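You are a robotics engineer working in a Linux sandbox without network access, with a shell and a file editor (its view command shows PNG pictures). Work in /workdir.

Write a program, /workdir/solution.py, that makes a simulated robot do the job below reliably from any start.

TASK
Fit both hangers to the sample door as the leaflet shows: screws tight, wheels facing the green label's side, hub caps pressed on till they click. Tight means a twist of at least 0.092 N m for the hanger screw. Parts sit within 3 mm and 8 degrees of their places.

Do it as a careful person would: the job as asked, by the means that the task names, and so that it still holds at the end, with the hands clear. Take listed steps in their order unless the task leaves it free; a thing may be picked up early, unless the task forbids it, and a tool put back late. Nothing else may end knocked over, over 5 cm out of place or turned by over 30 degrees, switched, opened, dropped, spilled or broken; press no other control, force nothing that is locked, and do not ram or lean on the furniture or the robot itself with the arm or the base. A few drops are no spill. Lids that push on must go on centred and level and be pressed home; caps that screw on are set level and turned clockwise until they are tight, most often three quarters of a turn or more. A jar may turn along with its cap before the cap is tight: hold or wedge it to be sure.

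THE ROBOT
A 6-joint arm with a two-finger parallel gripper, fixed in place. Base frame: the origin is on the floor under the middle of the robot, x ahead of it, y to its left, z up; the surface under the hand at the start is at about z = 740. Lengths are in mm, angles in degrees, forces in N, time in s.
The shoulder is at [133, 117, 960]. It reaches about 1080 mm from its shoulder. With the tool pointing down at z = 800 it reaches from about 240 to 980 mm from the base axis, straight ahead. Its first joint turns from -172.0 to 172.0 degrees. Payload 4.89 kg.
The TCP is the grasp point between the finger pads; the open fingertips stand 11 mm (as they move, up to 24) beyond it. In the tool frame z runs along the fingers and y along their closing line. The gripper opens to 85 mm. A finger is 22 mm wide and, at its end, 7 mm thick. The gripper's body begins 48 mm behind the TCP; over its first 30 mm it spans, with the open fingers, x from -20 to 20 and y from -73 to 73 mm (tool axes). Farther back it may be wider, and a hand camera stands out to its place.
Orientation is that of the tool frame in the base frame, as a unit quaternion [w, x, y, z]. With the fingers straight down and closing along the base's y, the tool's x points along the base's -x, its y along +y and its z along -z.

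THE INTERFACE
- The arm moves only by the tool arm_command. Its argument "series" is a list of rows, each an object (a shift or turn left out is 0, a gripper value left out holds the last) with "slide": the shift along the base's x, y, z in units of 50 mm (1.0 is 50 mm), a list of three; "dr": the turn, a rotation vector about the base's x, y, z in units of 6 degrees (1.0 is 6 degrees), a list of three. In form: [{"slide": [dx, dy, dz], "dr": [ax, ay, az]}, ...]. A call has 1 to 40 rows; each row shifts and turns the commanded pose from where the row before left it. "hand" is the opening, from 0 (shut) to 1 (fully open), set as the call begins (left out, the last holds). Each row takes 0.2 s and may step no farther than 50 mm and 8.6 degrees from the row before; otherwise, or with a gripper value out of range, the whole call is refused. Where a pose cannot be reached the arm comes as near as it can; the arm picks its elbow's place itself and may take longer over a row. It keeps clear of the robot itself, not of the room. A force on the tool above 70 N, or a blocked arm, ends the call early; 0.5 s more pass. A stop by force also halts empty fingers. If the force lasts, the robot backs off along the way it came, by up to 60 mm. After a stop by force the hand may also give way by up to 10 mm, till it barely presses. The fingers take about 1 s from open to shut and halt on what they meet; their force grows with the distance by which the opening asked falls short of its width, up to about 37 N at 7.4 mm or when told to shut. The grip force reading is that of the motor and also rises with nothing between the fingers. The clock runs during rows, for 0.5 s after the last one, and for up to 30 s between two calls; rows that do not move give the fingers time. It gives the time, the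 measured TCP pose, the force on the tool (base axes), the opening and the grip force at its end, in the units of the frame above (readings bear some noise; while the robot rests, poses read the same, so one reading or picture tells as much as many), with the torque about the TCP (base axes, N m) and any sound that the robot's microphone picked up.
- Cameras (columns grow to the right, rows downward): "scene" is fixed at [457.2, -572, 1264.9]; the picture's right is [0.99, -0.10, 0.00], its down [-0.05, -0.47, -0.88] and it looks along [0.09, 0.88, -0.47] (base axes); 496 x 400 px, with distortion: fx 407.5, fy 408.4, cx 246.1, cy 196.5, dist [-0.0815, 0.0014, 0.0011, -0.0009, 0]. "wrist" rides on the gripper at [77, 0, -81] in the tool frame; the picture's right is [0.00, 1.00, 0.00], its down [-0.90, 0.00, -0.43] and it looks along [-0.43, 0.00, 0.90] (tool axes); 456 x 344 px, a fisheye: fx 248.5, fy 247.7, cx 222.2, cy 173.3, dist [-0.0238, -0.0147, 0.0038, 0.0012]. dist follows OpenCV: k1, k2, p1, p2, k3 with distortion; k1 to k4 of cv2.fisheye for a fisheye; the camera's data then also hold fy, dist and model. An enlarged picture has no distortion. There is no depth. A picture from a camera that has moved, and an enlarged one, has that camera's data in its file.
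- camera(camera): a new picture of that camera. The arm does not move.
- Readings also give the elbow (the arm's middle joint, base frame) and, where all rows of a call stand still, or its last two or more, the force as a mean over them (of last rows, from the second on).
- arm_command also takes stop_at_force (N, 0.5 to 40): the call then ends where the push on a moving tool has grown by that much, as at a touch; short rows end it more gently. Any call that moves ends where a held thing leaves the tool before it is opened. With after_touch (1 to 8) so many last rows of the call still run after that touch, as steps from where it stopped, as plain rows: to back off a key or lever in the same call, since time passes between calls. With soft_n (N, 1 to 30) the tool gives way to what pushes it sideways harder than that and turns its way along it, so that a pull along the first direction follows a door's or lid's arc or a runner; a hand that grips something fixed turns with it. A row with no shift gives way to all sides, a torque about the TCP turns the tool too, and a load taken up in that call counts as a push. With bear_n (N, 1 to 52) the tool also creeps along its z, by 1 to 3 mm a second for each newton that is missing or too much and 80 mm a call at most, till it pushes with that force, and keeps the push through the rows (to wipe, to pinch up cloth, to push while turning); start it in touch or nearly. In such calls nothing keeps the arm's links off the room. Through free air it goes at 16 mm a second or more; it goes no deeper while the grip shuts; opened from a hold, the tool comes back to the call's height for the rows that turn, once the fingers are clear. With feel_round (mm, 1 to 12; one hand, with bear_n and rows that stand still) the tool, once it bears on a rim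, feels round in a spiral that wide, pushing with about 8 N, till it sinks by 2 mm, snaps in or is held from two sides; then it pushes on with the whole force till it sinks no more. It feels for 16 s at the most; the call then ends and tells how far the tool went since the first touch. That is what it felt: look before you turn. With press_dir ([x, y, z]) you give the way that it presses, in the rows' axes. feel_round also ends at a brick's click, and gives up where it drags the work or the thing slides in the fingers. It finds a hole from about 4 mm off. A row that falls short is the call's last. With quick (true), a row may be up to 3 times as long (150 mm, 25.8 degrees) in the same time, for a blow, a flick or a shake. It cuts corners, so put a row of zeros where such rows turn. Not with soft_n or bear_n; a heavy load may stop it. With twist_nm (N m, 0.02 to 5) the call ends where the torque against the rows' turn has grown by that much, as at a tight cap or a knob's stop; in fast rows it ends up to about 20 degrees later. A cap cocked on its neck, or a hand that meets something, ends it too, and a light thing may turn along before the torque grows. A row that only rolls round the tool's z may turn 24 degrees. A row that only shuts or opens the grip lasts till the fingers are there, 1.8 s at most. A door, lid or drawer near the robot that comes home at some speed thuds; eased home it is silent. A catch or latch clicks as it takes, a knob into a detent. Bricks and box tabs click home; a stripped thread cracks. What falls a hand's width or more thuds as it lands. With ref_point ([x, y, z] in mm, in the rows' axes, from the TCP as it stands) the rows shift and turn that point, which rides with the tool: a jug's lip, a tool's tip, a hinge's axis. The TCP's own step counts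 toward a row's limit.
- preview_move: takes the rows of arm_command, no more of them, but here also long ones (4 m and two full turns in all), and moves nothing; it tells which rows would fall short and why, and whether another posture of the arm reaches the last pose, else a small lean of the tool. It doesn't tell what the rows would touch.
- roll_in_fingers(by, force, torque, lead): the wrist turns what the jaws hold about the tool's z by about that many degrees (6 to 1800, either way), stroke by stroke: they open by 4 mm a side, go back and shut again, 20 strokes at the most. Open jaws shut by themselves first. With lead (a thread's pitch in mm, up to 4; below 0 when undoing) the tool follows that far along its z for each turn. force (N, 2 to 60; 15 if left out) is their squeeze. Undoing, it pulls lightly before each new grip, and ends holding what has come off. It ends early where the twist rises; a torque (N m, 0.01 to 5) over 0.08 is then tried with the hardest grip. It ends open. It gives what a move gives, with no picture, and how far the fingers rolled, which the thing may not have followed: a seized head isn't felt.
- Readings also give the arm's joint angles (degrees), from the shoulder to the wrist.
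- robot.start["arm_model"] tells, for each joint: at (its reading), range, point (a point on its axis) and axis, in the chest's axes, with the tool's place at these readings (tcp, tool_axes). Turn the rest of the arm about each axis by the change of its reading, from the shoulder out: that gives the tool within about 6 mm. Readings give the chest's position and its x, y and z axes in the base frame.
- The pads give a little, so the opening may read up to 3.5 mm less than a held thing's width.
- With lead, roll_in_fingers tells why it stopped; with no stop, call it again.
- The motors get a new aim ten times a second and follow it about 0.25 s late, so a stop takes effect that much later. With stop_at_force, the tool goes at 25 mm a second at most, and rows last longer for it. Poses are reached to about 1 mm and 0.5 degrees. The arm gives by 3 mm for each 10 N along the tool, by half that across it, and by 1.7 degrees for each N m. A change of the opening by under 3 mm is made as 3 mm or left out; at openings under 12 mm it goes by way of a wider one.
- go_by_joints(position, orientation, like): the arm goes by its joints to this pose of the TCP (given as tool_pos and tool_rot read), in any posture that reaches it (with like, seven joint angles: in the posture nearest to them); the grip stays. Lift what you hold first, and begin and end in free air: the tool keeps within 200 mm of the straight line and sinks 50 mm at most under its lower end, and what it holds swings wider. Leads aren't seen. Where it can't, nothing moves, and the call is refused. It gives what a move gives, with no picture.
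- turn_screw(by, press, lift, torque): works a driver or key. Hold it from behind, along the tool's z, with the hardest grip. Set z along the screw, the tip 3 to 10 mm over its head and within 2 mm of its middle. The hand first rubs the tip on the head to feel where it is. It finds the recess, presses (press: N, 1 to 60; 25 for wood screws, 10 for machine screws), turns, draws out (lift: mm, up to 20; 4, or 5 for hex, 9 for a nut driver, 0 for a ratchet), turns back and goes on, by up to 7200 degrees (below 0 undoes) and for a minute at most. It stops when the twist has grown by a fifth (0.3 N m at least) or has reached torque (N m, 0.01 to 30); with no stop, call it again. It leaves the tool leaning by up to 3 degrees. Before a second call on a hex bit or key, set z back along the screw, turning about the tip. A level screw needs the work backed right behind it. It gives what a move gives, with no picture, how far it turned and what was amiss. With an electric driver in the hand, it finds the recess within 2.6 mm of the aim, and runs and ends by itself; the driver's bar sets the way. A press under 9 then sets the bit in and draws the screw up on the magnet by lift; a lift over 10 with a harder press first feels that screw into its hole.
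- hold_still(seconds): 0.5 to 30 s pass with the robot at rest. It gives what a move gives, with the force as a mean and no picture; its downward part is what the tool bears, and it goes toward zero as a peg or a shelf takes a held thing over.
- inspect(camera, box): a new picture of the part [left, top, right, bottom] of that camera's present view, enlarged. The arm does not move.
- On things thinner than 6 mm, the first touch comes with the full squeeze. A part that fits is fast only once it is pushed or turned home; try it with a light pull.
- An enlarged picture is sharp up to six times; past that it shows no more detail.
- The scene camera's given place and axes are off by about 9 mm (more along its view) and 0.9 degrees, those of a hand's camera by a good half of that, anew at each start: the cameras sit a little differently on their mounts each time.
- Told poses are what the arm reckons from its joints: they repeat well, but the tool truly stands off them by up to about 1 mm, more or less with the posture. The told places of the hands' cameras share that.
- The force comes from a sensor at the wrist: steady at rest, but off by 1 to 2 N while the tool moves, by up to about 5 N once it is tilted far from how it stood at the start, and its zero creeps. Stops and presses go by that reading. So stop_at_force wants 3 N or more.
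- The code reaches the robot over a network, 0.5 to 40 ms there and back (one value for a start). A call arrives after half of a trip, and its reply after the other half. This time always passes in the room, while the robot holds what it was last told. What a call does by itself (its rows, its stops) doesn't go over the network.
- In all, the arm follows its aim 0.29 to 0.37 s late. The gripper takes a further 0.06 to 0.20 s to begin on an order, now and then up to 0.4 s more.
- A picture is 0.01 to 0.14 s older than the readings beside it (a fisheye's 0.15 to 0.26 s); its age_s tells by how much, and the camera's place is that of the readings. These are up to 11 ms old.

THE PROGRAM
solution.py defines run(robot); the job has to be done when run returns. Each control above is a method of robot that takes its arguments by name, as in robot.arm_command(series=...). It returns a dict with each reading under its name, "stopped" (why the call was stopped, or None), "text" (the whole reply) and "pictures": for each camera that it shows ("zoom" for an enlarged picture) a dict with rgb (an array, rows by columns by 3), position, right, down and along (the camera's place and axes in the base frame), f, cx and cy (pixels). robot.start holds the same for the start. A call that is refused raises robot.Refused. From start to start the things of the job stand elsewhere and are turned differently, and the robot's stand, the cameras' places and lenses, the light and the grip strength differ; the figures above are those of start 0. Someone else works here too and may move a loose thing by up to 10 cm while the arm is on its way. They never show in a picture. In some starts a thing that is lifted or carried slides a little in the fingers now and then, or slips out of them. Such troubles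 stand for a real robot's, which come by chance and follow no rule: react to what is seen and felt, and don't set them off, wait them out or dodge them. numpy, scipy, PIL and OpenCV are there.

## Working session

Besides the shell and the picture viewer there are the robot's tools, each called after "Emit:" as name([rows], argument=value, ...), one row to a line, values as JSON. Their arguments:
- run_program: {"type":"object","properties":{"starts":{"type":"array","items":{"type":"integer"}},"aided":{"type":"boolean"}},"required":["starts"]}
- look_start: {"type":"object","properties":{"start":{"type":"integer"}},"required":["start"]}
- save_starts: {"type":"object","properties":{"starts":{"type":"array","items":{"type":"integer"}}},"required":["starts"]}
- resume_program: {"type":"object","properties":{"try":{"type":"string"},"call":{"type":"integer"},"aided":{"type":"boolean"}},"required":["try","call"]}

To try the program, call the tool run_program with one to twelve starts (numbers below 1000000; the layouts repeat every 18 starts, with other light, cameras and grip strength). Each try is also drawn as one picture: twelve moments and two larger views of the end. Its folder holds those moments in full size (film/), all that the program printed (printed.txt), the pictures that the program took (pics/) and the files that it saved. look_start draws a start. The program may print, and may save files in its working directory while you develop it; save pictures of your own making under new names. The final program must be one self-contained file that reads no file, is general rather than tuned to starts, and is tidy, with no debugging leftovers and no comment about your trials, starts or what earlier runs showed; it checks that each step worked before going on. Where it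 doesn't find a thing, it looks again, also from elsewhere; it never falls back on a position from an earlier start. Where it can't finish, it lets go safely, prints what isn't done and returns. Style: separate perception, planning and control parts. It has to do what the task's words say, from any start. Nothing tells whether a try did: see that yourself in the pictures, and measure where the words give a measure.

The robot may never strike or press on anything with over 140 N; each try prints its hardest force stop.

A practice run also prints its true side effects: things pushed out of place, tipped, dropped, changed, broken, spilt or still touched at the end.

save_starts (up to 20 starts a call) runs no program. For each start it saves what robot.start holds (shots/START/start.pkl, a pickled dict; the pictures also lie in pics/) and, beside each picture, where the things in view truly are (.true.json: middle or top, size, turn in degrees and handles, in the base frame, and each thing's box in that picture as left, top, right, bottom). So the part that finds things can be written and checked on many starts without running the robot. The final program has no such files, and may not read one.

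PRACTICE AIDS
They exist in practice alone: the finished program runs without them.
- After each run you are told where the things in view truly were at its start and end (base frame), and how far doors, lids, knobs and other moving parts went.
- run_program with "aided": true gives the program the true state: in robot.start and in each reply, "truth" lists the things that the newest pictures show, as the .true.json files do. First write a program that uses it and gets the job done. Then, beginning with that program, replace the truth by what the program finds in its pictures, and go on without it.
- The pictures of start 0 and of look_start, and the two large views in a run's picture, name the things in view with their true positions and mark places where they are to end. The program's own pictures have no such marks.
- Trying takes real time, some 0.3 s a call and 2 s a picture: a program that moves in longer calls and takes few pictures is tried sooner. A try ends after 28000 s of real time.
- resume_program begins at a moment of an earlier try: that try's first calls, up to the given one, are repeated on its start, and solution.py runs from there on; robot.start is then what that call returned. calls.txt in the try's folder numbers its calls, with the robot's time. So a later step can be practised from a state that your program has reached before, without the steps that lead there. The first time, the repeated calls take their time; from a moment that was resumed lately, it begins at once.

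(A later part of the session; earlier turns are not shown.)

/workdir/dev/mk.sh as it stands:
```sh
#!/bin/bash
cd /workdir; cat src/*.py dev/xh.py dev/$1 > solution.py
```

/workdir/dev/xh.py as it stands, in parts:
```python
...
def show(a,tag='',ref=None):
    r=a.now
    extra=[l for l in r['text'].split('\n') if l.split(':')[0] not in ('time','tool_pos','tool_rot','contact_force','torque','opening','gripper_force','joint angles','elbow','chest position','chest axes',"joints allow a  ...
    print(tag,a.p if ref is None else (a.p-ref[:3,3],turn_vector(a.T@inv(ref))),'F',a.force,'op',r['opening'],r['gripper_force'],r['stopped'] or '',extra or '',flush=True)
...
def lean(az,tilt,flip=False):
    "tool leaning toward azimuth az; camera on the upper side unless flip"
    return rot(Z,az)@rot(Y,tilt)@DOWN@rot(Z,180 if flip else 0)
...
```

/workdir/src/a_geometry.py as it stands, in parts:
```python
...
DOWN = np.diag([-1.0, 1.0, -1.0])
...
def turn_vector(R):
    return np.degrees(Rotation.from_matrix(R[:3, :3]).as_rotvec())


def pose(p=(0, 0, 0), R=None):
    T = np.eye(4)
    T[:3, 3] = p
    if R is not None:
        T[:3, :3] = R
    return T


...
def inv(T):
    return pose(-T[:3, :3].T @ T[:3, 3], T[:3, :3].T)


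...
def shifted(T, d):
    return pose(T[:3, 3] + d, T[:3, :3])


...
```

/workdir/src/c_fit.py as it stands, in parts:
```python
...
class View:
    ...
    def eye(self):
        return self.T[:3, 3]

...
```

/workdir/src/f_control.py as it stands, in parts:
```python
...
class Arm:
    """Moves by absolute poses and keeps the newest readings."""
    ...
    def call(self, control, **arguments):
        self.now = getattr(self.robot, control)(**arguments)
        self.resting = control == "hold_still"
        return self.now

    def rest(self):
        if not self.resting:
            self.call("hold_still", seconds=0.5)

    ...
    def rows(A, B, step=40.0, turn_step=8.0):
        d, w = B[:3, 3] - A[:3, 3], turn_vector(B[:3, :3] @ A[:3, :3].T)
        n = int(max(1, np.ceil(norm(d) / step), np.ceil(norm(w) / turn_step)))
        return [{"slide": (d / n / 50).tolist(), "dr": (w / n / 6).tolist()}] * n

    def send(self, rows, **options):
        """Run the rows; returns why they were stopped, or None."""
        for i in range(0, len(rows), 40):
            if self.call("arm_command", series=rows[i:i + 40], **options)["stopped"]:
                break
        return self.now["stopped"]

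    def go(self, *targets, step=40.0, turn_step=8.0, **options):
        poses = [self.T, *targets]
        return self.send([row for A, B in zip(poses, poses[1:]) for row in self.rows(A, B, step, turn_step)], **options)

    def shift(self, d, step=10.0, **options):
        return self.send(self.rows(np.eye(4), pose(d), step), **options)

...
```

```bash
cd /workdir && ls runs/010_start2/pics | head -8; cat runs/010_start2/pics/*zoom*.json | head -40; cat > dev/x7.py <<'E'
def run(robot):
    a=Arm(robot)
    T=pose([560,150,950],DOWN); a.go(T); a.rest(); show(a,'at',T)
    print(robot.preview_move(series=a.rows(a.T,shifted(T,[100,0,0]))))
    print(robot.preview_move(series=a.rows(a.T,shifted(T,[900,0,0])))['text'])
    for ax in range(3):
        d=np.eye(3)[ax]; out=[]; c=0
        for s in [.3]*8+[-.3]*12+[.3]*4:
            a.shift(d*s); c+=s; out.append(np.r_[c,a.p-T[:3,3]])
        print(np.array(out).T)
    out=[]
    for k in range(4):
        a.shift([0,0,20]); a.shift([0,0,-20],step=4); out.append(a.p-T[:3,3]); a.rest(); out.append(a.p-T[:3,3])
    for k in range(3):
        a.shift([20,0,0]); a.shift([-20,0,0],step=4); out.append(a.p-T[:3,3]); a.shift([-20,0,0]); a.shift([20,0,0],step=4); out.append(a.p-T[:3,3])
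    print(np.array(out).T)
E
dev/mk.sh x7.py
```

```text
058_zoom.json
058_zoom.png
073_zoom.json
073_zoom.png
076_zoom.json
076_zoom.png
090_zoom.json
090_zoom.png
{"position": [511.8, 322.3, 1013.5], "right": [-0.0024, 1.0, -0.003], "down": [0.9032, 0.0035, 0.4291], "along": [0.4291, -0.0017, -0.9032], "f": 747.8, "cx": 228.6, "cy": 232.2, "age_s": 0.206}{"position": [510.9, 321.2, 1013.1], "right": [-0.0055, 1.0, 0.0056], "down": [0.9033, 0.0027, 0.4289], "along": [0.4289, 0.0074, -0.9033], "f": 741.2, "cx": 231.8, "cy": 227.0, "age_s": 0.197}{"position": [374.4, 107.7, 899.7], "right": [0.0023, 1.0, 0.0005], "down": [0.9004, -0.0023, 0.4349], "along": [0.4349, -0.0006, -0.9004], "f": 1461.8, "cx": 222.7, "cy": 235.7, "age_s": 0.22}{"position": [442.4, 149.6, 875.5], "right": [-0.9762, -0.2169, -0.0038], "down": [-0.189, 0.8587, -0.4763], "along": [0.1065, -0.4643, -0.8793], "f": 1343.0, "cx": 258.7, "cy": -145.6, "age_s": 0.223}{"position": [441.9, 150.7, 873.1], "right": [-0.9762, -0.2171, 0.0032], "down": [-0.1918, 0.8552, -0.4816], "along": [0.1018, -0.4707, -0.8764], "f": 1347.3, "cx": 270.5, "cy": -135.2, "age_s": 0.213}{"position": [442.0, 150.7, 902.5], "right": [-0.9762, -0.2171, 0.0032], "down": [-0.1918, 0.8552, -0.4815], "along": [0.1018, -0.4706, -0.8764], "f": 1380.4, "cx": 271.1, "cy": -82.4, "age_s": 0.205}{"position": [579.1, 354.8, 994.8], "right": [0.3817, -0.7256, 0.5726], "down": [-0.9113, -0.192, 0.3642], "along": [-0.1542, -0.6609, -0.7344], "f": 1380.4, "cx": 271.1, "cy": -82.4, "age_s": 0.199}{"position": [580.2, 371.4, 985.8], "right": [0.4208, -0.7, 0.5769], "down": [-0.8899, -0.1955, 0.412], "along": [-0.1757, -0.6868, -0.7053], "f": 741.2, "cx": 756.9, "cy": 700.7, "age_s": 0.207}{"position": [580.7, 372.3, 971.6], "right": [0.4209, -0.6999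, 0.577], "down": [-0.89, -0.1958, 0.4118], "along": [-0.1752, -0.6868, -0.7054], "f": 684.1, "cx": 705.8, "cy": 664.7, "age_s": 0.213}{"position": [580.7, 372.3, 971.6], "right": [0.4208, -0.6999, 0.577], "down": [-0.89, -0.1958, 0.4117], "along": [-0.1752, -0.6868, -0.7054], "f": 684.1, "cx": 705.8, "cy": 664.7, "age_s": 0.226}{"position": [571.7, 393.6, 1004.3], "right": [0.4208, -0.6999, 0.577], "down": [-0.89, -0.1956, 0.4119], "along": [-0.1755, -0.6869, -0.7052], "f": 890.1, "cx": 660.6, "cy": 753.7, "age_s": 0.218}
```

Emit:
run_program(starts=[2])

```text
start 2: the program ran to its end; ended at 92 s after 100 calls; force stops 0; side effects: none; picture: runs/014_start2/film.png
truly, at the start (base frame, mm): hanger bracket middle [555.0, 429.0, 753.0], turned 4.0 degrees; axle post middle [670.0, 418.0, 755.0], turned 43.0 degrees; nylon wheel middle [405.0, -31.0, 745.0], turned 131.0 degrees; hanger bracket middle [620.0, 513.0, 753.0], turned -60.0 degrees; axle post middle [509.0, 154.0, 755.0], turned 47.0 degrees; hanger screw middle [384.0, 55.0, 743.0], turned 45.0 degrees; hanger screw middle [409.0, 87.0, 743.0], turned 139.0 degrees; hub cap middle [513.0, 31.0, 745.0], turned -68.0 degrees; hanger screw middle [449.0, 111.0, 744.0], turned -75.0 degrees; hub cap middle [376.0, 253.0, 745.0], turned -39.0 degrees; electric cross screwdriver middle [749.0, -76.0, 899.0], turned -105.0 degrees; screw block middle [520.0, -60.0, 750.0], turned -90.0 degrees; way bar (green end pushed in: it drives in; red: o middle [744.0, -74.0, 848.0], slid to 5.0 (shut -5.0, open 5.0); rubber door stop middle [535.0, -260.0, 750.0], turned -90.0 degrees; tool block middle [750.0, -76.0, 775.0], turned -105.0 degrees; pull handle middle [660.0, -260.0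, 750.0], turned -2.0 degrees
truly, at the end (base frame, mm): hanger bracket middle [555.0, 429.0, 753.0], turned 4.0 degrees; axle post middle [670.0, 418.0, 755.0], turned 43.0 degrees; nylon wheel middle [405.0, -31.0, 745.0], turned 131.0 degrees; hanger bracket middle [620.0, 513.0, 753.0], turned -60.0 degrees; axle post middle [509.0, 154.0, 755.0], turned 47.0 degrees; hanger screw middle [384.0, 55.0, 743.0], turned 45.0 degrees; hanger screw middle [409.0, 87.0, 743.0], turned 139.0 degrees; hub cap middle [513.0, 31.0, 745.0], turned -68.0 degrees; hanger screw middle [449.0, 111.0, 744.0], turned -75.0 degrees; hub cap middle [376.0, 253.0, 745.0], turned -39.0 degrees; screw block middle [520.0, -60.0, 750.0], turned -90.0 degrees; electric cross screwdriver middle [749.0, -76.0, 899.0], turned -105.0 degrees; way bar (green end pushed in: it drives in; red: o middle [744.0, -74.0, 848.0], slid to 5.0 (shut -5.0, open 5.0); electric cross screwdriver shaft middle [750.0, -76.0, 795.0], turned to -0.0 degrees (shut 0.0, open 360.0); tool block middle [750.0, -76.0, 775.0], turned -105.0 degrees; hanger leaflet middle [864.0, 293.0, 873.0], turned -76.0 degrees
truly, parts that move: way bar (green end pushed in: it drives in; red: o slides from -5 (shut) to 5 (open) mm: 5 at the start, 5 to 5 on the way, 5 at the end; electric cross screwdriver shaft turns from 0 (shut) to 360 (open) degrees: -0 at the start, -0 to -0 on the way, -0 at the end
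at (array([ 0.4,  0.2, -0.1]), array([0., 0., 0.])) F [-0.34 -0.73  0.07] op 85.1 0.1  
{'stopped': None, 'text': 'every row is in reach', 'every row is in reach': '', 'pictures': {}}
would fall short: row 10, 11, 12, 13, 14, 15, 16, 17, 18, 19, 20, 21, 22, 23 (row 10: joint 3 at its end (1 is at the shoulder); short by 10.0 mm and 0.0 degrees; no clear posture reaches the last pose from here)
[[ 0.3  0.6  0.9  1.2  1.5  1.8  2.1  2.4  2.1  1.8  1.5  1.2  0.9  0.6  0.3 -0.  -0.3 -0.6 -0.9 -1.2 -0.9 -0.6 -0.3 -0. ]
 [ 0.4  0.4  1.3  1.6  1.6  1.6  1.6  2.6  2.6  1.9  1.9  1.9  1.9  0.2  0.3  0.3  0.3  0.3 -0.8 -0.8 -0.8 -0.8  0.2  0.2]
 [ 0.3  0.3 -0.5  0.4  0.3  0.3  0.3 -0.3 -0.3  0.3  0.2  0.3  0.2  0.1  0.2  0.2  0.2  0.2 -0.1 -0.1 -0.1 -0.1  0.4  0.4]
 [-0.1 -0.1 -0.2 -0.3 -0.2 -0.2 -0.2 -0.3 -0.2 -0.2 -0.2 -0.2 -0.2  0.  -0.1 -0.1 -0.1 -0.1 -0.2 -0.2 -0.2 -0.2 -0.3 -0.3]]
[[ 0.3  0.6  0.9  1.2  1.5  1.8  2.1  2.4  2.1  1.8  1.5  1.2  0.9  0.6  0.3 -0.  -0.3 -0.6 -0.9 -1.2 -0.9 -0.6 -0.3 -0. ]
 [ 0.2  0.2  0.3  0.3  0.3  0.3  0.3  0.9  0.9  0.2  0.3  0.3  0.3  0.3  0.2  0.2  0.2  0.3 -0.4  0.6  0.5  0.5  0.2  0.2]
 [ 0.4  0.4  1.5  1.4  1.4  1.4  1.4  2.4  2.4  1.6  1.6  1.6  1.6  0.   0.   0.   0.   0.  -0.6 -1.4 -1.4 -1.4  0.1  0. ]
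 [-0.3 -0.3  0.   0.   0.   0.   0.   0.1  0.1 -0.1 -0.1 -0.1 -0.1 -0.1 -0.1 -0.1 -0.1 -0.1  0.   0.   0.1  0.1 -0.1 -0.1]]
[[ 0.3  0.6  0.9  1.2  1.5  1.8  2.1  2.4  2.1  1.8  1.5  1.2  0.9  0.6  0.3 -0.  -0.3 -0.6 -0.9 -1.2 -0.9 -0.6 -0.3 -0. ]
 [ 0.2  0.2  0.5  0.4  0.4  0.4  0.2  0.2  0.2  0.2  0.4  0.4  0.4  0.4  0.4  0.4  0.4  0.4  0.4  0.4  0.4  0.4  0.4  0.3]
 [ 0.   0.   0.2  0.2  0.2  0.2  0.1  0.1  0.2  0.1  0.   0.1  0.   0.2  0.2  0.2  0.2  0.2  0.2  0.2  0.2  0.2  0.2  0.3]
 [-0.1 -0.1  1.1  1.1  1.1  1.1  2.5  2.4  2.4  2.4  1.   1.1  1.1  0.   0.1  0.1 -1.1 -1.  -1.  -1.  -1.  -1.  -1.   0.2]]
[[ 0.2  0.2  0.3  0.3  0.5  0.5  0.3  0.3  0.2  0.3  0.1  0.7  0.1  0. ]
 [ 0.2  0.2  0.4  0.3  0.3  0.3  0.4  0.4  0.3  0.2  0.   0.1 -0.2  0.3]
 [-0.6 -0.4 -0.3 -0.1  0.1  0.3  0.5  0.7 -0.4 -0.3 -0.1 -0.4 -0.4 -0.8]]
```

```bash
cd /workdir && cat > dev/x7.py <<'E'
def run(robot):
    a=Arm(robot)
    T=pose([560,150,950],DOWN); a.go(T); a.rest(); show(a,'at',T)
    def err(): return np.r_[a.p-T[:3,3],turn_vector(a.T@inv(T))]
    for size in (1.5,3,6):
        out=[]
        for k in range(12):
            G=shifted(T,[0,0,size*(k%2)]); a.go(G); out.append(np.r_[a.p-G[:3,3],err()[3:]])
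        print(size); print(np.array(out).T)
    out=[]
    for k in range(12):
        a.shift([0,0,3*(1-2*(k%2))]); out.append(err())
    print('open loop'); print(np.array(out).T)
    out=[]
    for k in range(12):
        a.shift([0,0,-1]); out.append(err()+[0,0,k+1,0,0,0])
    print('steps'); print(np.array(out).T)
    out=[]
    for k in range(12):
        a.send([{'dr':[0,0,.2/6]}]); out.append(err()-[0,0,0,0,0,.2*(k+1)])
    print('turn'); print(np.array(out).T)
    out=[]
    for k in range(6):
        a.shift([0,0,10]); p=a.p; a.shift([0,0,-10],step=.5,stop_at_force=3); out.append(a.p-p)
    print('slow'); print(np.array(out).T)
E
dev/mk.sh x7.py
```

```text
(no output)
```

Emit:
run_program(starts=[2])

```text
start 2: the program ran to its end; ended at 95 s after 86 calls; force stops 0; side effects: none; picture: runs/015_start2/film.png
truly, at the start (base frame, mm): hanger bracket middle [555.0, 429.0, 753.0], turned 4.0 degrees; axle post middle [670.0, 418.0, 755.0], turned 43.0 degrees; nylon wheel middle [405.0, -31.0, 745.0], turned 131.0 degrees; hanger bracket middle [620.0, 513.0, 753.0], turned -60.0 degrees; axle post middle [509.0, 154.0, 755.0], turned 47.0 degrees; hanger screw middle [384.0, 55.0, 743.0], turned 45.0 degrees; hanger screw middle [409.0, 87.0, 743.0], turned 139.0 degrees; hub cap middle [513.0, 31.0, 745.0], turned -68.0 degrees; hanger screw middle [449.0, 111.0, 744.0], turned -75.0 degrees; hub cap middle [376.0, 253.0, 745.0], turned -39.0 degrees; electric cross screwdriver middle [749.0, -76.0, 899.0], turned -105.0 degrees; screw block middle [520.0, -60.0, 750.0], turned -90.0 degrees; way bar (green end pushed in: it drives in; red: o middle [744.0, -74.0, 848.0], slid to 5.0 (shut -5.0, open 5.0); rubber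 door stop middle [535.0, -260.0, 750.0], turned -90.0 degrees; tool block middle [750.0, -76.0, 775.0], turned -105.0 degrees; pull handle middle [660.0, -260.0, 750.0], turned -2.0 degrees
truly, at the end (base frame, mm): hanger bracket middle [555.0, 429.0, 753.0], turned 4.0 degrees; axle post middle [670.0, 418.0, 755.0], turned 43.0 degrees; nylon wheel middle [405.0, -31.0, 745.0], turned 131.0 degrees; hanger bracket middle [620.0, 513.0, 753.0], turned -60.0 degrees; axle post middle [509.0, 154.0, 755.0], turned 47.0 degrees; hanger screw middle [384.0, 55.0, 743.0], turned 45.0 degrees; hanger screw middle [409.0, 87.0, 743.0], turned 139.0 degrees; hub cap middle [513.0, 31.0, 745.0], turned -68.0 degrees; hanger screw middle [449.0, 111.0, 744.0], turned -75.0 degrees; hub cap middle [376.0, 253.0, 745.0], turned -39.0 degrees; screw block middle [520.0, -60.0, 750.0], turned -90.0 degrees; electric cross screwdriver middle [749.0, -76.0, 899.0], turned -105.0 degrees; way bar (green end pushed in: it drives in; red: o middle [744.0, -74.0, 848.0], slid to 5.0 (shut -5.0, open 5.0); electric cross screwdriver shaft middle [750.0, -76.0, 795.0], turned to -0.0 degrees (shut 0.0, open 360.0); tool block middle [750.0, -76.0, 775.0], turned -105.0 degrees; hanger leaflet middle [864.0, 293.0, 873.0], turned -76.0 degrees
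truly, parts that move: way bar (green end pushed in: it drives in; red: o slides from -5 (shut) to 5 (open) mm: 5 at the start, 5 to 5 on the way, 5 at the end; electric cross screwdriver shaft turns from 0 (shut) to 360 (open) degrees: -0 at the start, -0 to -0 on the way, -0 at the end
   0.   0.   0.   0.   0.   0. ]
 [ 0.   0.   0.   0.   0.   0.   0.   0.   0.   0.   0.   0. ]]
3
[[-0.7   1.   -1.    0.4  -0.7   0.6  -0.6   0.7  -0.4   0.5  -0.2   0.4 ]
 [-0.1   0.2   0.1  -0.3   0.3  -0.3   0.    0.    0.7  -0.4   0.5  -1.  ]
 [-0.6   0.7  -0.5   0.7  -0.7   0.   -0.5   0.9  -0.2  -0.1   0.2   0.4 ]
 [ 0.    0.    0.    0.    0.    0.    0.    0.    0.    0.11 -0.11  0.  ]
 [ 0.    0.    0.11  0.    0.11  0.    0.11  0.    0.11 -0.69  0.23  0.23]
 [ 0.    0.    0.    0.    0.    0.    0.    0.    0.    0.    0.    0.  ]]
6
[[-0.1  -0.3   0.2   0.2  -0.2  -0.3   0.5  -0.3  -0.2   0.2  -0.4   0.5 ]
 [ 0.5   0.4  -0.1  -0.1  -0.2  -0.4   0.8  -0.4  -0.4   0.5  -0.6   0.3 ]
 [-0.7   0.1  -0.1   0.4  -0.2  -0.1   0.2  -0.3   0.6  -0.1  -0.5   0.4 ]
 [-0.11  0.11 -0.11  0.46 -0.34  0.   -0.11  0.    0.34 -0.11 -0.34  0.46]
 [ 0.23 -0.46  0.23 -0.11 -0.23  0.23  0.34 -0.46  0.    0.23 -0.11 -0.11]
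 [ 0.    0.    0.    0.    0.    0.    0.    0.    0.    0.    0.    0.  ]]
open loop
[[ 0.3   0.5   0.1   0.5   0.3   0.5   0.2   0.4   0.    0.6   0.2   0.5 ]
 [ 0.6   0.4   0.5   0.5   0.5   0.6   0.5   0.5   0.6   0.5   0.5   0.6 ]
 [ 9.2   6.2   9.2   6.    9.2   6.1   9.3   6.1   9.3   6.5   9.4   6.3 ]
 [ 0.34  0.34  0.34  0.34  0.34  0.34  0.34  0.34  0.34  0.34  0.34  0.34]
 [ 0.   -0.11  0.   -0.11  0.   -0.11  0.   -0.11  0.   -0.11  0.   -0.11]
 [ 0.    0.    0.    0.    0.    0.    0.    0.    0.    0.    0.    0.  ]]
steps
[[ 0.4   0.3   0.2   0.3   0.6   0.4   0.3   0.2   0.2   0.3   0.3   0.2 ]
 [ 0.6   0.7   0.5   0.7   0.7   0.8   0.9   0.8   0.7   0.8   0.8   0.9 ]
 [ 6.2   6.3   6.1   6.2   6.1   6.1   6.    6.    6.    5.9   5.7   5.9 ]
 [ 0.34  0.34  0.34  0.34  0.34  0.34  0.34  0.34  0.34  0.34  0.34  0.34]
 [-0.11  0.    0.    0.    0.    0.    0.    0.    0.   -0.11  0.    0.  ]
 [ 0.    0.    0.    0.    0.    0.    0.    0.    0.    0.    0.    0.  ]]
turn
[[ 0.1   0.2   0.2   0.2   0.2   0.2   0.2   0.1   0.2   0.2   0.2   0.2 ]
 [ 0.9   0.9   0.9   0.9   0.9   0.9   0.9   0.9   0.9   0.9   0.9   0.9 ]
 [-6.   -6.   -6.   -6.   -6.   -6.   -6.   -6.   -6.   -6.   -6.   -6.  ]
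 [ 0.34  0.23  0.23  0.23  0.34  0.34  0.34  0.34  0.34  0.34  0.34  0.34]
 [ 0.   -0.11 -0.11 -0.11 -0.11 -0.11 -0.11 -0.11 -0.11 -0.11 -0.11 -0.11]
 [-0.2   0.06 -0.14 -0.34  0.03 -0.17  0.09 -0.11 -0.31 -0.05 -0.25  0.12]]
slow
[[  0.4  -0.3  -0.1  -0.5  -0.2  -0.3]
 [ -0.5   0.    0.2   0.2  -0.1   0.1]
 [-10.1  -9.6  -9.8  -9.6 -10.5 -10.6]]
```

```bash
cd /workdir && cat > dev/x7.py <<'E'
def run(robot):
    a=Arm(robot)
    def row(d): return {'slide':(np.array(d)/50).tolist()}
    for T,way in ((pose([560,150,950],DOWN),-Z),(pose([700,350,950],lean(40,30)),-Z),(pose([600,100,950],lean(180,60,True)),X)):
      for size in (3,2):
        a.go(shifted(T,[20,20,20])); a.go(T); out=[T[:3,3]-a.p]; e=np.zeros(3)
        for k in range(6):
            a.send([row(-size*way+e),{},row(size*way)]); e=T[:3,3]-a.p; out.append(e)
        a.rest(); out.append(T[:3,3]-a.p)
        for k in range(3): a.shift(3*way,step=1.5,stop_at_force=4); out.append(T[:3,3]+3*(k+1)*way-a.p)
        print(size); print(np.array(out).T)
E
dev/mk.sh x7.py
```

```text
(no output)
```

Emit:
run_program(starts=[2])

```text
start 2: the program ran to its end; ended at 84 s after 72 calls; force stops 0; side effects: none; picture: runs/016_start2/film.png
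truly, at the start (base frame, mm): hanger bracket middle [555.0, 429.0, 753.0], turned 4.0 degrees; axle post middle [670.0, 418.0, 755.0], turned 43.0 degrees; nylon wheel middle [405.0, -31.0, 745.0], turned 131.0 degrees; hanger bracket middle [620.0, 513.0, 753.0], turned -60.0 degrees; axle post middle [509.0, 154.0, 755.0], turned 47.0 degrees; hanger screw middle [384.0, 55.0, 743.0], turned 45.0 degrees; hanger screw middle [409.0, 87.0, 743.0], turned 139.0 degrees; hub cap middle [513.0, 31.0, 745.0], turned -68.0 degrees; hanger screw middle [449.0, 111.0, 744.0], turned -75.0 degrees; hub cap middle [376.0, 253.0, 745.0], turned -39.0 degrees; electric cross screwdriver middle [749.0, -76.0, 899.0], turned -105.0 degrees; screw block middle [520.0, -60.0, 750.0], turned -90.0 degrees; way bar (green end pushed in: it drives in; red: o middle [744.0, -74.0, 848.0], slid to 5.0 (shut -5.0, open 5.0); rubber door stop middle [535.0, -260.0, 750.0], turned -90.0 degrees; tool block middle [750.0, -76.0, 775.0], turned -105.0 degrees; pull handle middle [660.0, -260.0, 750.0], turned -2.0 degrees
truly, at the end (base frame, mm): hanger bracket middle [555.0, 429.0, 753.0], turned 4.0 degrees; axle post middle [670.0, 418.0, 755.0], turned 43.0 degrees; hanger bracket middle [620.0, 513.0, 753.0], turned -60.0 degrees; axle post middle [509.0, 154.0, 755.0], turned 47.0 degrees; hanger screw middle [384.0, 55.0, 743.0], turned 45.0 degrees; hub cap middle [513.0, 31.0, 745.0], turned -68.0 degrees; hub cap middle [376.0, 253.0, 745.0], turned -39.0 degrees; electric cross screwdriver middle [749.0, -76.0, 899.0], turned -105.0 degrees; way bar (green end pushed in: it drives in; red: o middle [744.0, -74.0, 848.0], slid to 5.0 (shut -5.0, open 5.0); screw block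 middle [520.0, -60.0, 750.0], turned -90.0 degrees; electric cross screwdriver shaft middle [750.0, -76.0, 795.0], turned to -0.0 degrees (shut 0.0, open 360.0); tool block middle [750.0, -76.0, 775.0], turned -105.0 degrees; hanger leaflet middle [864.0, 293.0, 873.0], turned -76.0 degrees; pull handle middle [660.0, -260.0, 750.0], turned -2.0 degrees; rubber door stop middle [535.0, -260.0, 750.0], turned -90.0 degrees
truly, parts that move: way bar (green end pushed in: it drives in; red: o slides from -5 (shut) to 5 (open) mm: 5 at the start, 5 to 5 on the way, 5 at the end; electric cross screwdriver shaft turns from 0 (shut) to 360 (open) degrees: -0 at the start, -0 to -0 on the way, -0 at the end
3
[[ 0.9  0.6 -0.1 -0.2 -0.1  0.5 -0.1 -0.2 -0.2 -0.3 -0.2]
 [ 0.4  0.4 -0.6  1.2 -0.6  0.5 -0.6 -0.6 -0.5 -0.7 -0.6]
 [-0.3 -0.3  0.6 -0.4 -0.1  0.9 -0.3 -0.5 -0.2 -1.2 -0.8]]
2
[[ 0.6  0.6 -0.2  0.1 -0.3  0.   0.   0.   0.1 -0.1 -0.1]
 [ 0.1 -0.1  0.6 -0.8  0.8 -0.7  0.7  0.7  0.4  0.8  0.6]
 [-0.5 -0.5  0.4 -0.6  0.3  0.2 -0.7 -0.8 -0.5 -0.5 -0.2]]
3
[[-0.1  0.   0.   0.   0.1  0.1 -0.6 -0.5 -0.6 -0.5 -0.3]
 [ 0.8  0.4  0.4 -1.1  0.6  0.6 -0.6 -0.7 -0.6 -0.4 -0.5]
 [ 0.3  0.  -0.2 -0.1  0.2  0.1  0.2  0.1  0.1 -0.5 -0.7]]
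2
[[ 0.  -0.1  0.3 -0.1  0.2 -0.3  0.1  0.1  0.   0.   0. ]
 [ 0.9  0.8 -0.8  0.7 -0.6  0.9 -0.7 -0.6 -0.6 -0.7 -0.8]
 [ 0.1 -0.3  0.6 -0.6  0.5 -0.8  0.2  0.   0.3  0.1  0.4]]
3
[[-0.1 -0.4 -0.6  0.9 -0.6  0.2  0.   0.  -0.3 -0.4  0. ]
 [-0.4 -0.2  0.1  0.1 -0.1 -0.6  0.8  0.8  0.5  0.1  0.5]
 [-0.1 -0.3  0.6 -0.5  0.6 -0.5  0.7  0.5  0.4  0.3  0.3]]
2
[[ 0.   0.   0.3  0.2  0.2 -0.5  0.1  0.1  0.2  0.3 -0.3]
 [ 0.1  0.3  0.  -0.2 -0.2  0.4 -0.1 -0.1 -0.3 -0.6 -0.3]
 [-0.8 -0.8  0.4  0.4 -0.7  0.6  0.4  0.4  0.3  0.3  0.5]]
```

```bash
cd /workdir && cat > dev/x7.py <<'E'
def run(robot):
    a=Arm(robot)
    def row(d): return {'slide':(np.array(d)/50).tolist()}
    T=pose([560,150,950],DOWN); a.go(T); a.rest(); p0=T[:3,3]; c=0
    for size in (3,6,12):
        out=[]
        for k in range(11):
            a.send([row(size*np.ones(3)+.2),{},row(-size*np.ones(3))]); c+=.2; out.append(a.p-p0-c)
        print(size); print(np.array(out).T)
    out=[]
    for k in range(11):
        a.send([row(np.ones(3)*.2)]); c+=.2; out.append(a.p-p0-c)
    print('small'); print(np.array(out).T)
    out=[]
    for k in range(8):
        a.send([row(np.ones(3)*.2)],soft_n=30); c+=.2; out.append(a.p-p0-c)
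    print('soft'); print(np.array(out).T)
    out=[]
    for k in range(8):
        a.call('go_by_joints',position=(p0+k*.2).tolist(),orientation=[0,0,1,0]); out.append(a.p-p0-k*.2)
    print('joints'); print(np.array(out).T)
E
dev/mk.sh x7.py
```

```text
(no output)
```

Emit:
run_program(starts=[2])

```text
start 2: the program ran to its end; ended at 66 s after 62 calls; force stops 0; side effects: none; picture: runs/017_start2/film.png
truly, at the start (base frame, mm): hanger bracket middle [555.0, 429.0, 753.0], turned 4.0 degrees; axle post middle [670.0, 418.0, 755.0], turned 43.0 degrees; nylon wheel middle [405.0, -31.0, 745.0], turned 131.0 degrees; hanger bracket middle [620.0, 513.0, 753.0], turned -60.0 degrees; axle post middle [509.0, 154.0, 755.0], turned 47.0 degrees; hanger screw middle [384.0, 55.0, 743.0], turned 45.0 degrees; hanger screw middle [409.0, 87.0, 743.0], turned 139.0 degrees; hub cap middle [513.0, 31.0, 745.0], turned -68.0 degrees; hanger screw middle [449.0, 111.0, 744.0], turned -75.0 degrees; hub cap middle [376.0, 253.0, 745.0], turned -39.0 degrees; electric cross screwdriver middle [749.0, -76.0, 899.0], turned -105.0 degrees; screw block middle [520.0, -60.0, 750.0], turned -90.0 degrees; way bar (green end pushed in: it drives in; red: o middle [744.0, -74.0, 848.0], slid to 5.0 (shut -5.0, open 5.0); rubber door stop middle [535.0, -260.0, 750.0], turned -90.0 degrees; tool block middle [750.0, -76.0, 775.0], turned -105.0 degrees; pull handle middle [660.0, -260.0, 750.0], turned -2.0 degrees
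truly, at the end (base frame, mm): hanger bracket middle [555.0, 429.0, 753.0], turned 4.0 degrees; axle post middle [670.0, 418.0, 755.0], turned 43.0 degrees; nylon wheel middle [405.0, -31.0, 745.0], turned 131.0 degrees; hanger bracket middle [620.0, 513.0, 753.0], turned -60.0 degrees; axle post middle [509.0, 154.0, 755.0], turned 47.0 degrees; hanger screw middle [384.0, 55.0, 743.0], turned 45.0 degrees; hanger screw middle [409.0, 87.0, 743.0], turned 139.0 degrees; hub cap middle [513.0, 31.0, 745.0], turned -68.0 degrees; hanger screw middle [449.0, 111.0, 744.0], turned -75.0 degrees; hub cap middle [376.0, 253.0, 745.0], turned -39.0 degrees; screw block middle [520.0, -60.0, 750.0], turned -90.0 degrees; electric cross screwdriver middle [749.0, -76.0, 899.0], turned -105.0 degrees; way bar (green end pushed in: it drives in; red: o middle [744.0, -74.0, 848.0], slid to 5.0 (shut -5.0, open 5.0); electric cross screwdriver shaft middle [750.0, -76.0, 795.0], turned to -0.0 degrees (shut 0.0, open 360.0); tool block middle [750.0, -76.0, 775.0], turned -105.0 degrees; hanger leaflet middle [864.0, 293.0, 873.0], turned -76.0 degrees
truly, parts that move: way bar (green end pushed in: it drives in; red: o slides from -5 (shut) to 5 (open) mm: 5 at the start, 5 to 5 on the way, 5 at the end; electric cross screwdriver shaft turns from 0 (shut) to 360 (open) degrees: -0 at the start, -0 to -0 on the way, -0 at the end
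3
[[ 0.3  0.4  0.3  0.6  0.7  0.4  0.3 -0.2  0.3  0.1  0.4]
 [-0.   0.2 -0.3  0.   0.2 -0.2  0.1 -0.   0.4  0.2 -0. ]
 [-0.3 -0.5 -0.3 -0.2 -0.2 -0.5 -0.  -0.1 -0.2 -0.6 -0.6]]
6
[[ 0.1  0.3 -0.1  0.3  0.2  0.1  0.2  0.3  0.3  0.   0.1]
 [ 0.5  0.6  0.3  0.5 -0.   0.1  0.5  0.2  0.4  0.1  0.2]
 [ 0.2  0.2 -0.3  0.2 -0.1 -0.2 -0.6  0.1 -0.3 -0.4 -0.2]]
12
[[ 0.5  0.4 -0.  -0.2  0.3  0.3  0.1 -0.   0.8  0.3  0. ]
 [ 0.4  0.6  0.1  0.2  0.2  0.5  0.2  0.1  0.3 -0.2  0.2]
 [-0.2 -0.1  0.1  0.  -0.1 -0.5 -0.  -0.7 -0.3 -0.2  0. ]]
small
[[-0.3 -0.5  0.  -0.3  0.4  0.2  0.7  0.6  0.3  0.6  0.5]
 [ 0.1 -0.1  0.7  0.5 -0.5 -0.6 -0.1 -0.3 -0.6  0.3  0. ]
 [-0.1 -0.3 -0.5 -0.7  0.  -0.2 -0.2 -0.4 -0.6  0.  -0.2]]
soft
[[ 0.3  0.1  0.5  0.2 -0.   0.4  0.2 -0. ]
 [-0.2 -0.4  0.2 -0.1 -0.4  0.4  0.1  0. ]
 [-0.4 -0.6 -0.8  0.2 -0.  -0.4 -0.6 -0.8]]
joints
[[ 0.  -0.1  0.4  0.2 -0.  -0.3  0.2 -0. ]
 [-0.2 -0.4  0.2 -0.1 -0.3 -0.2  0.4  0.2]
 [ 0.5  0.2 -0.2 -0.4 -0.6  0.4  0.2 -0. ]]
```

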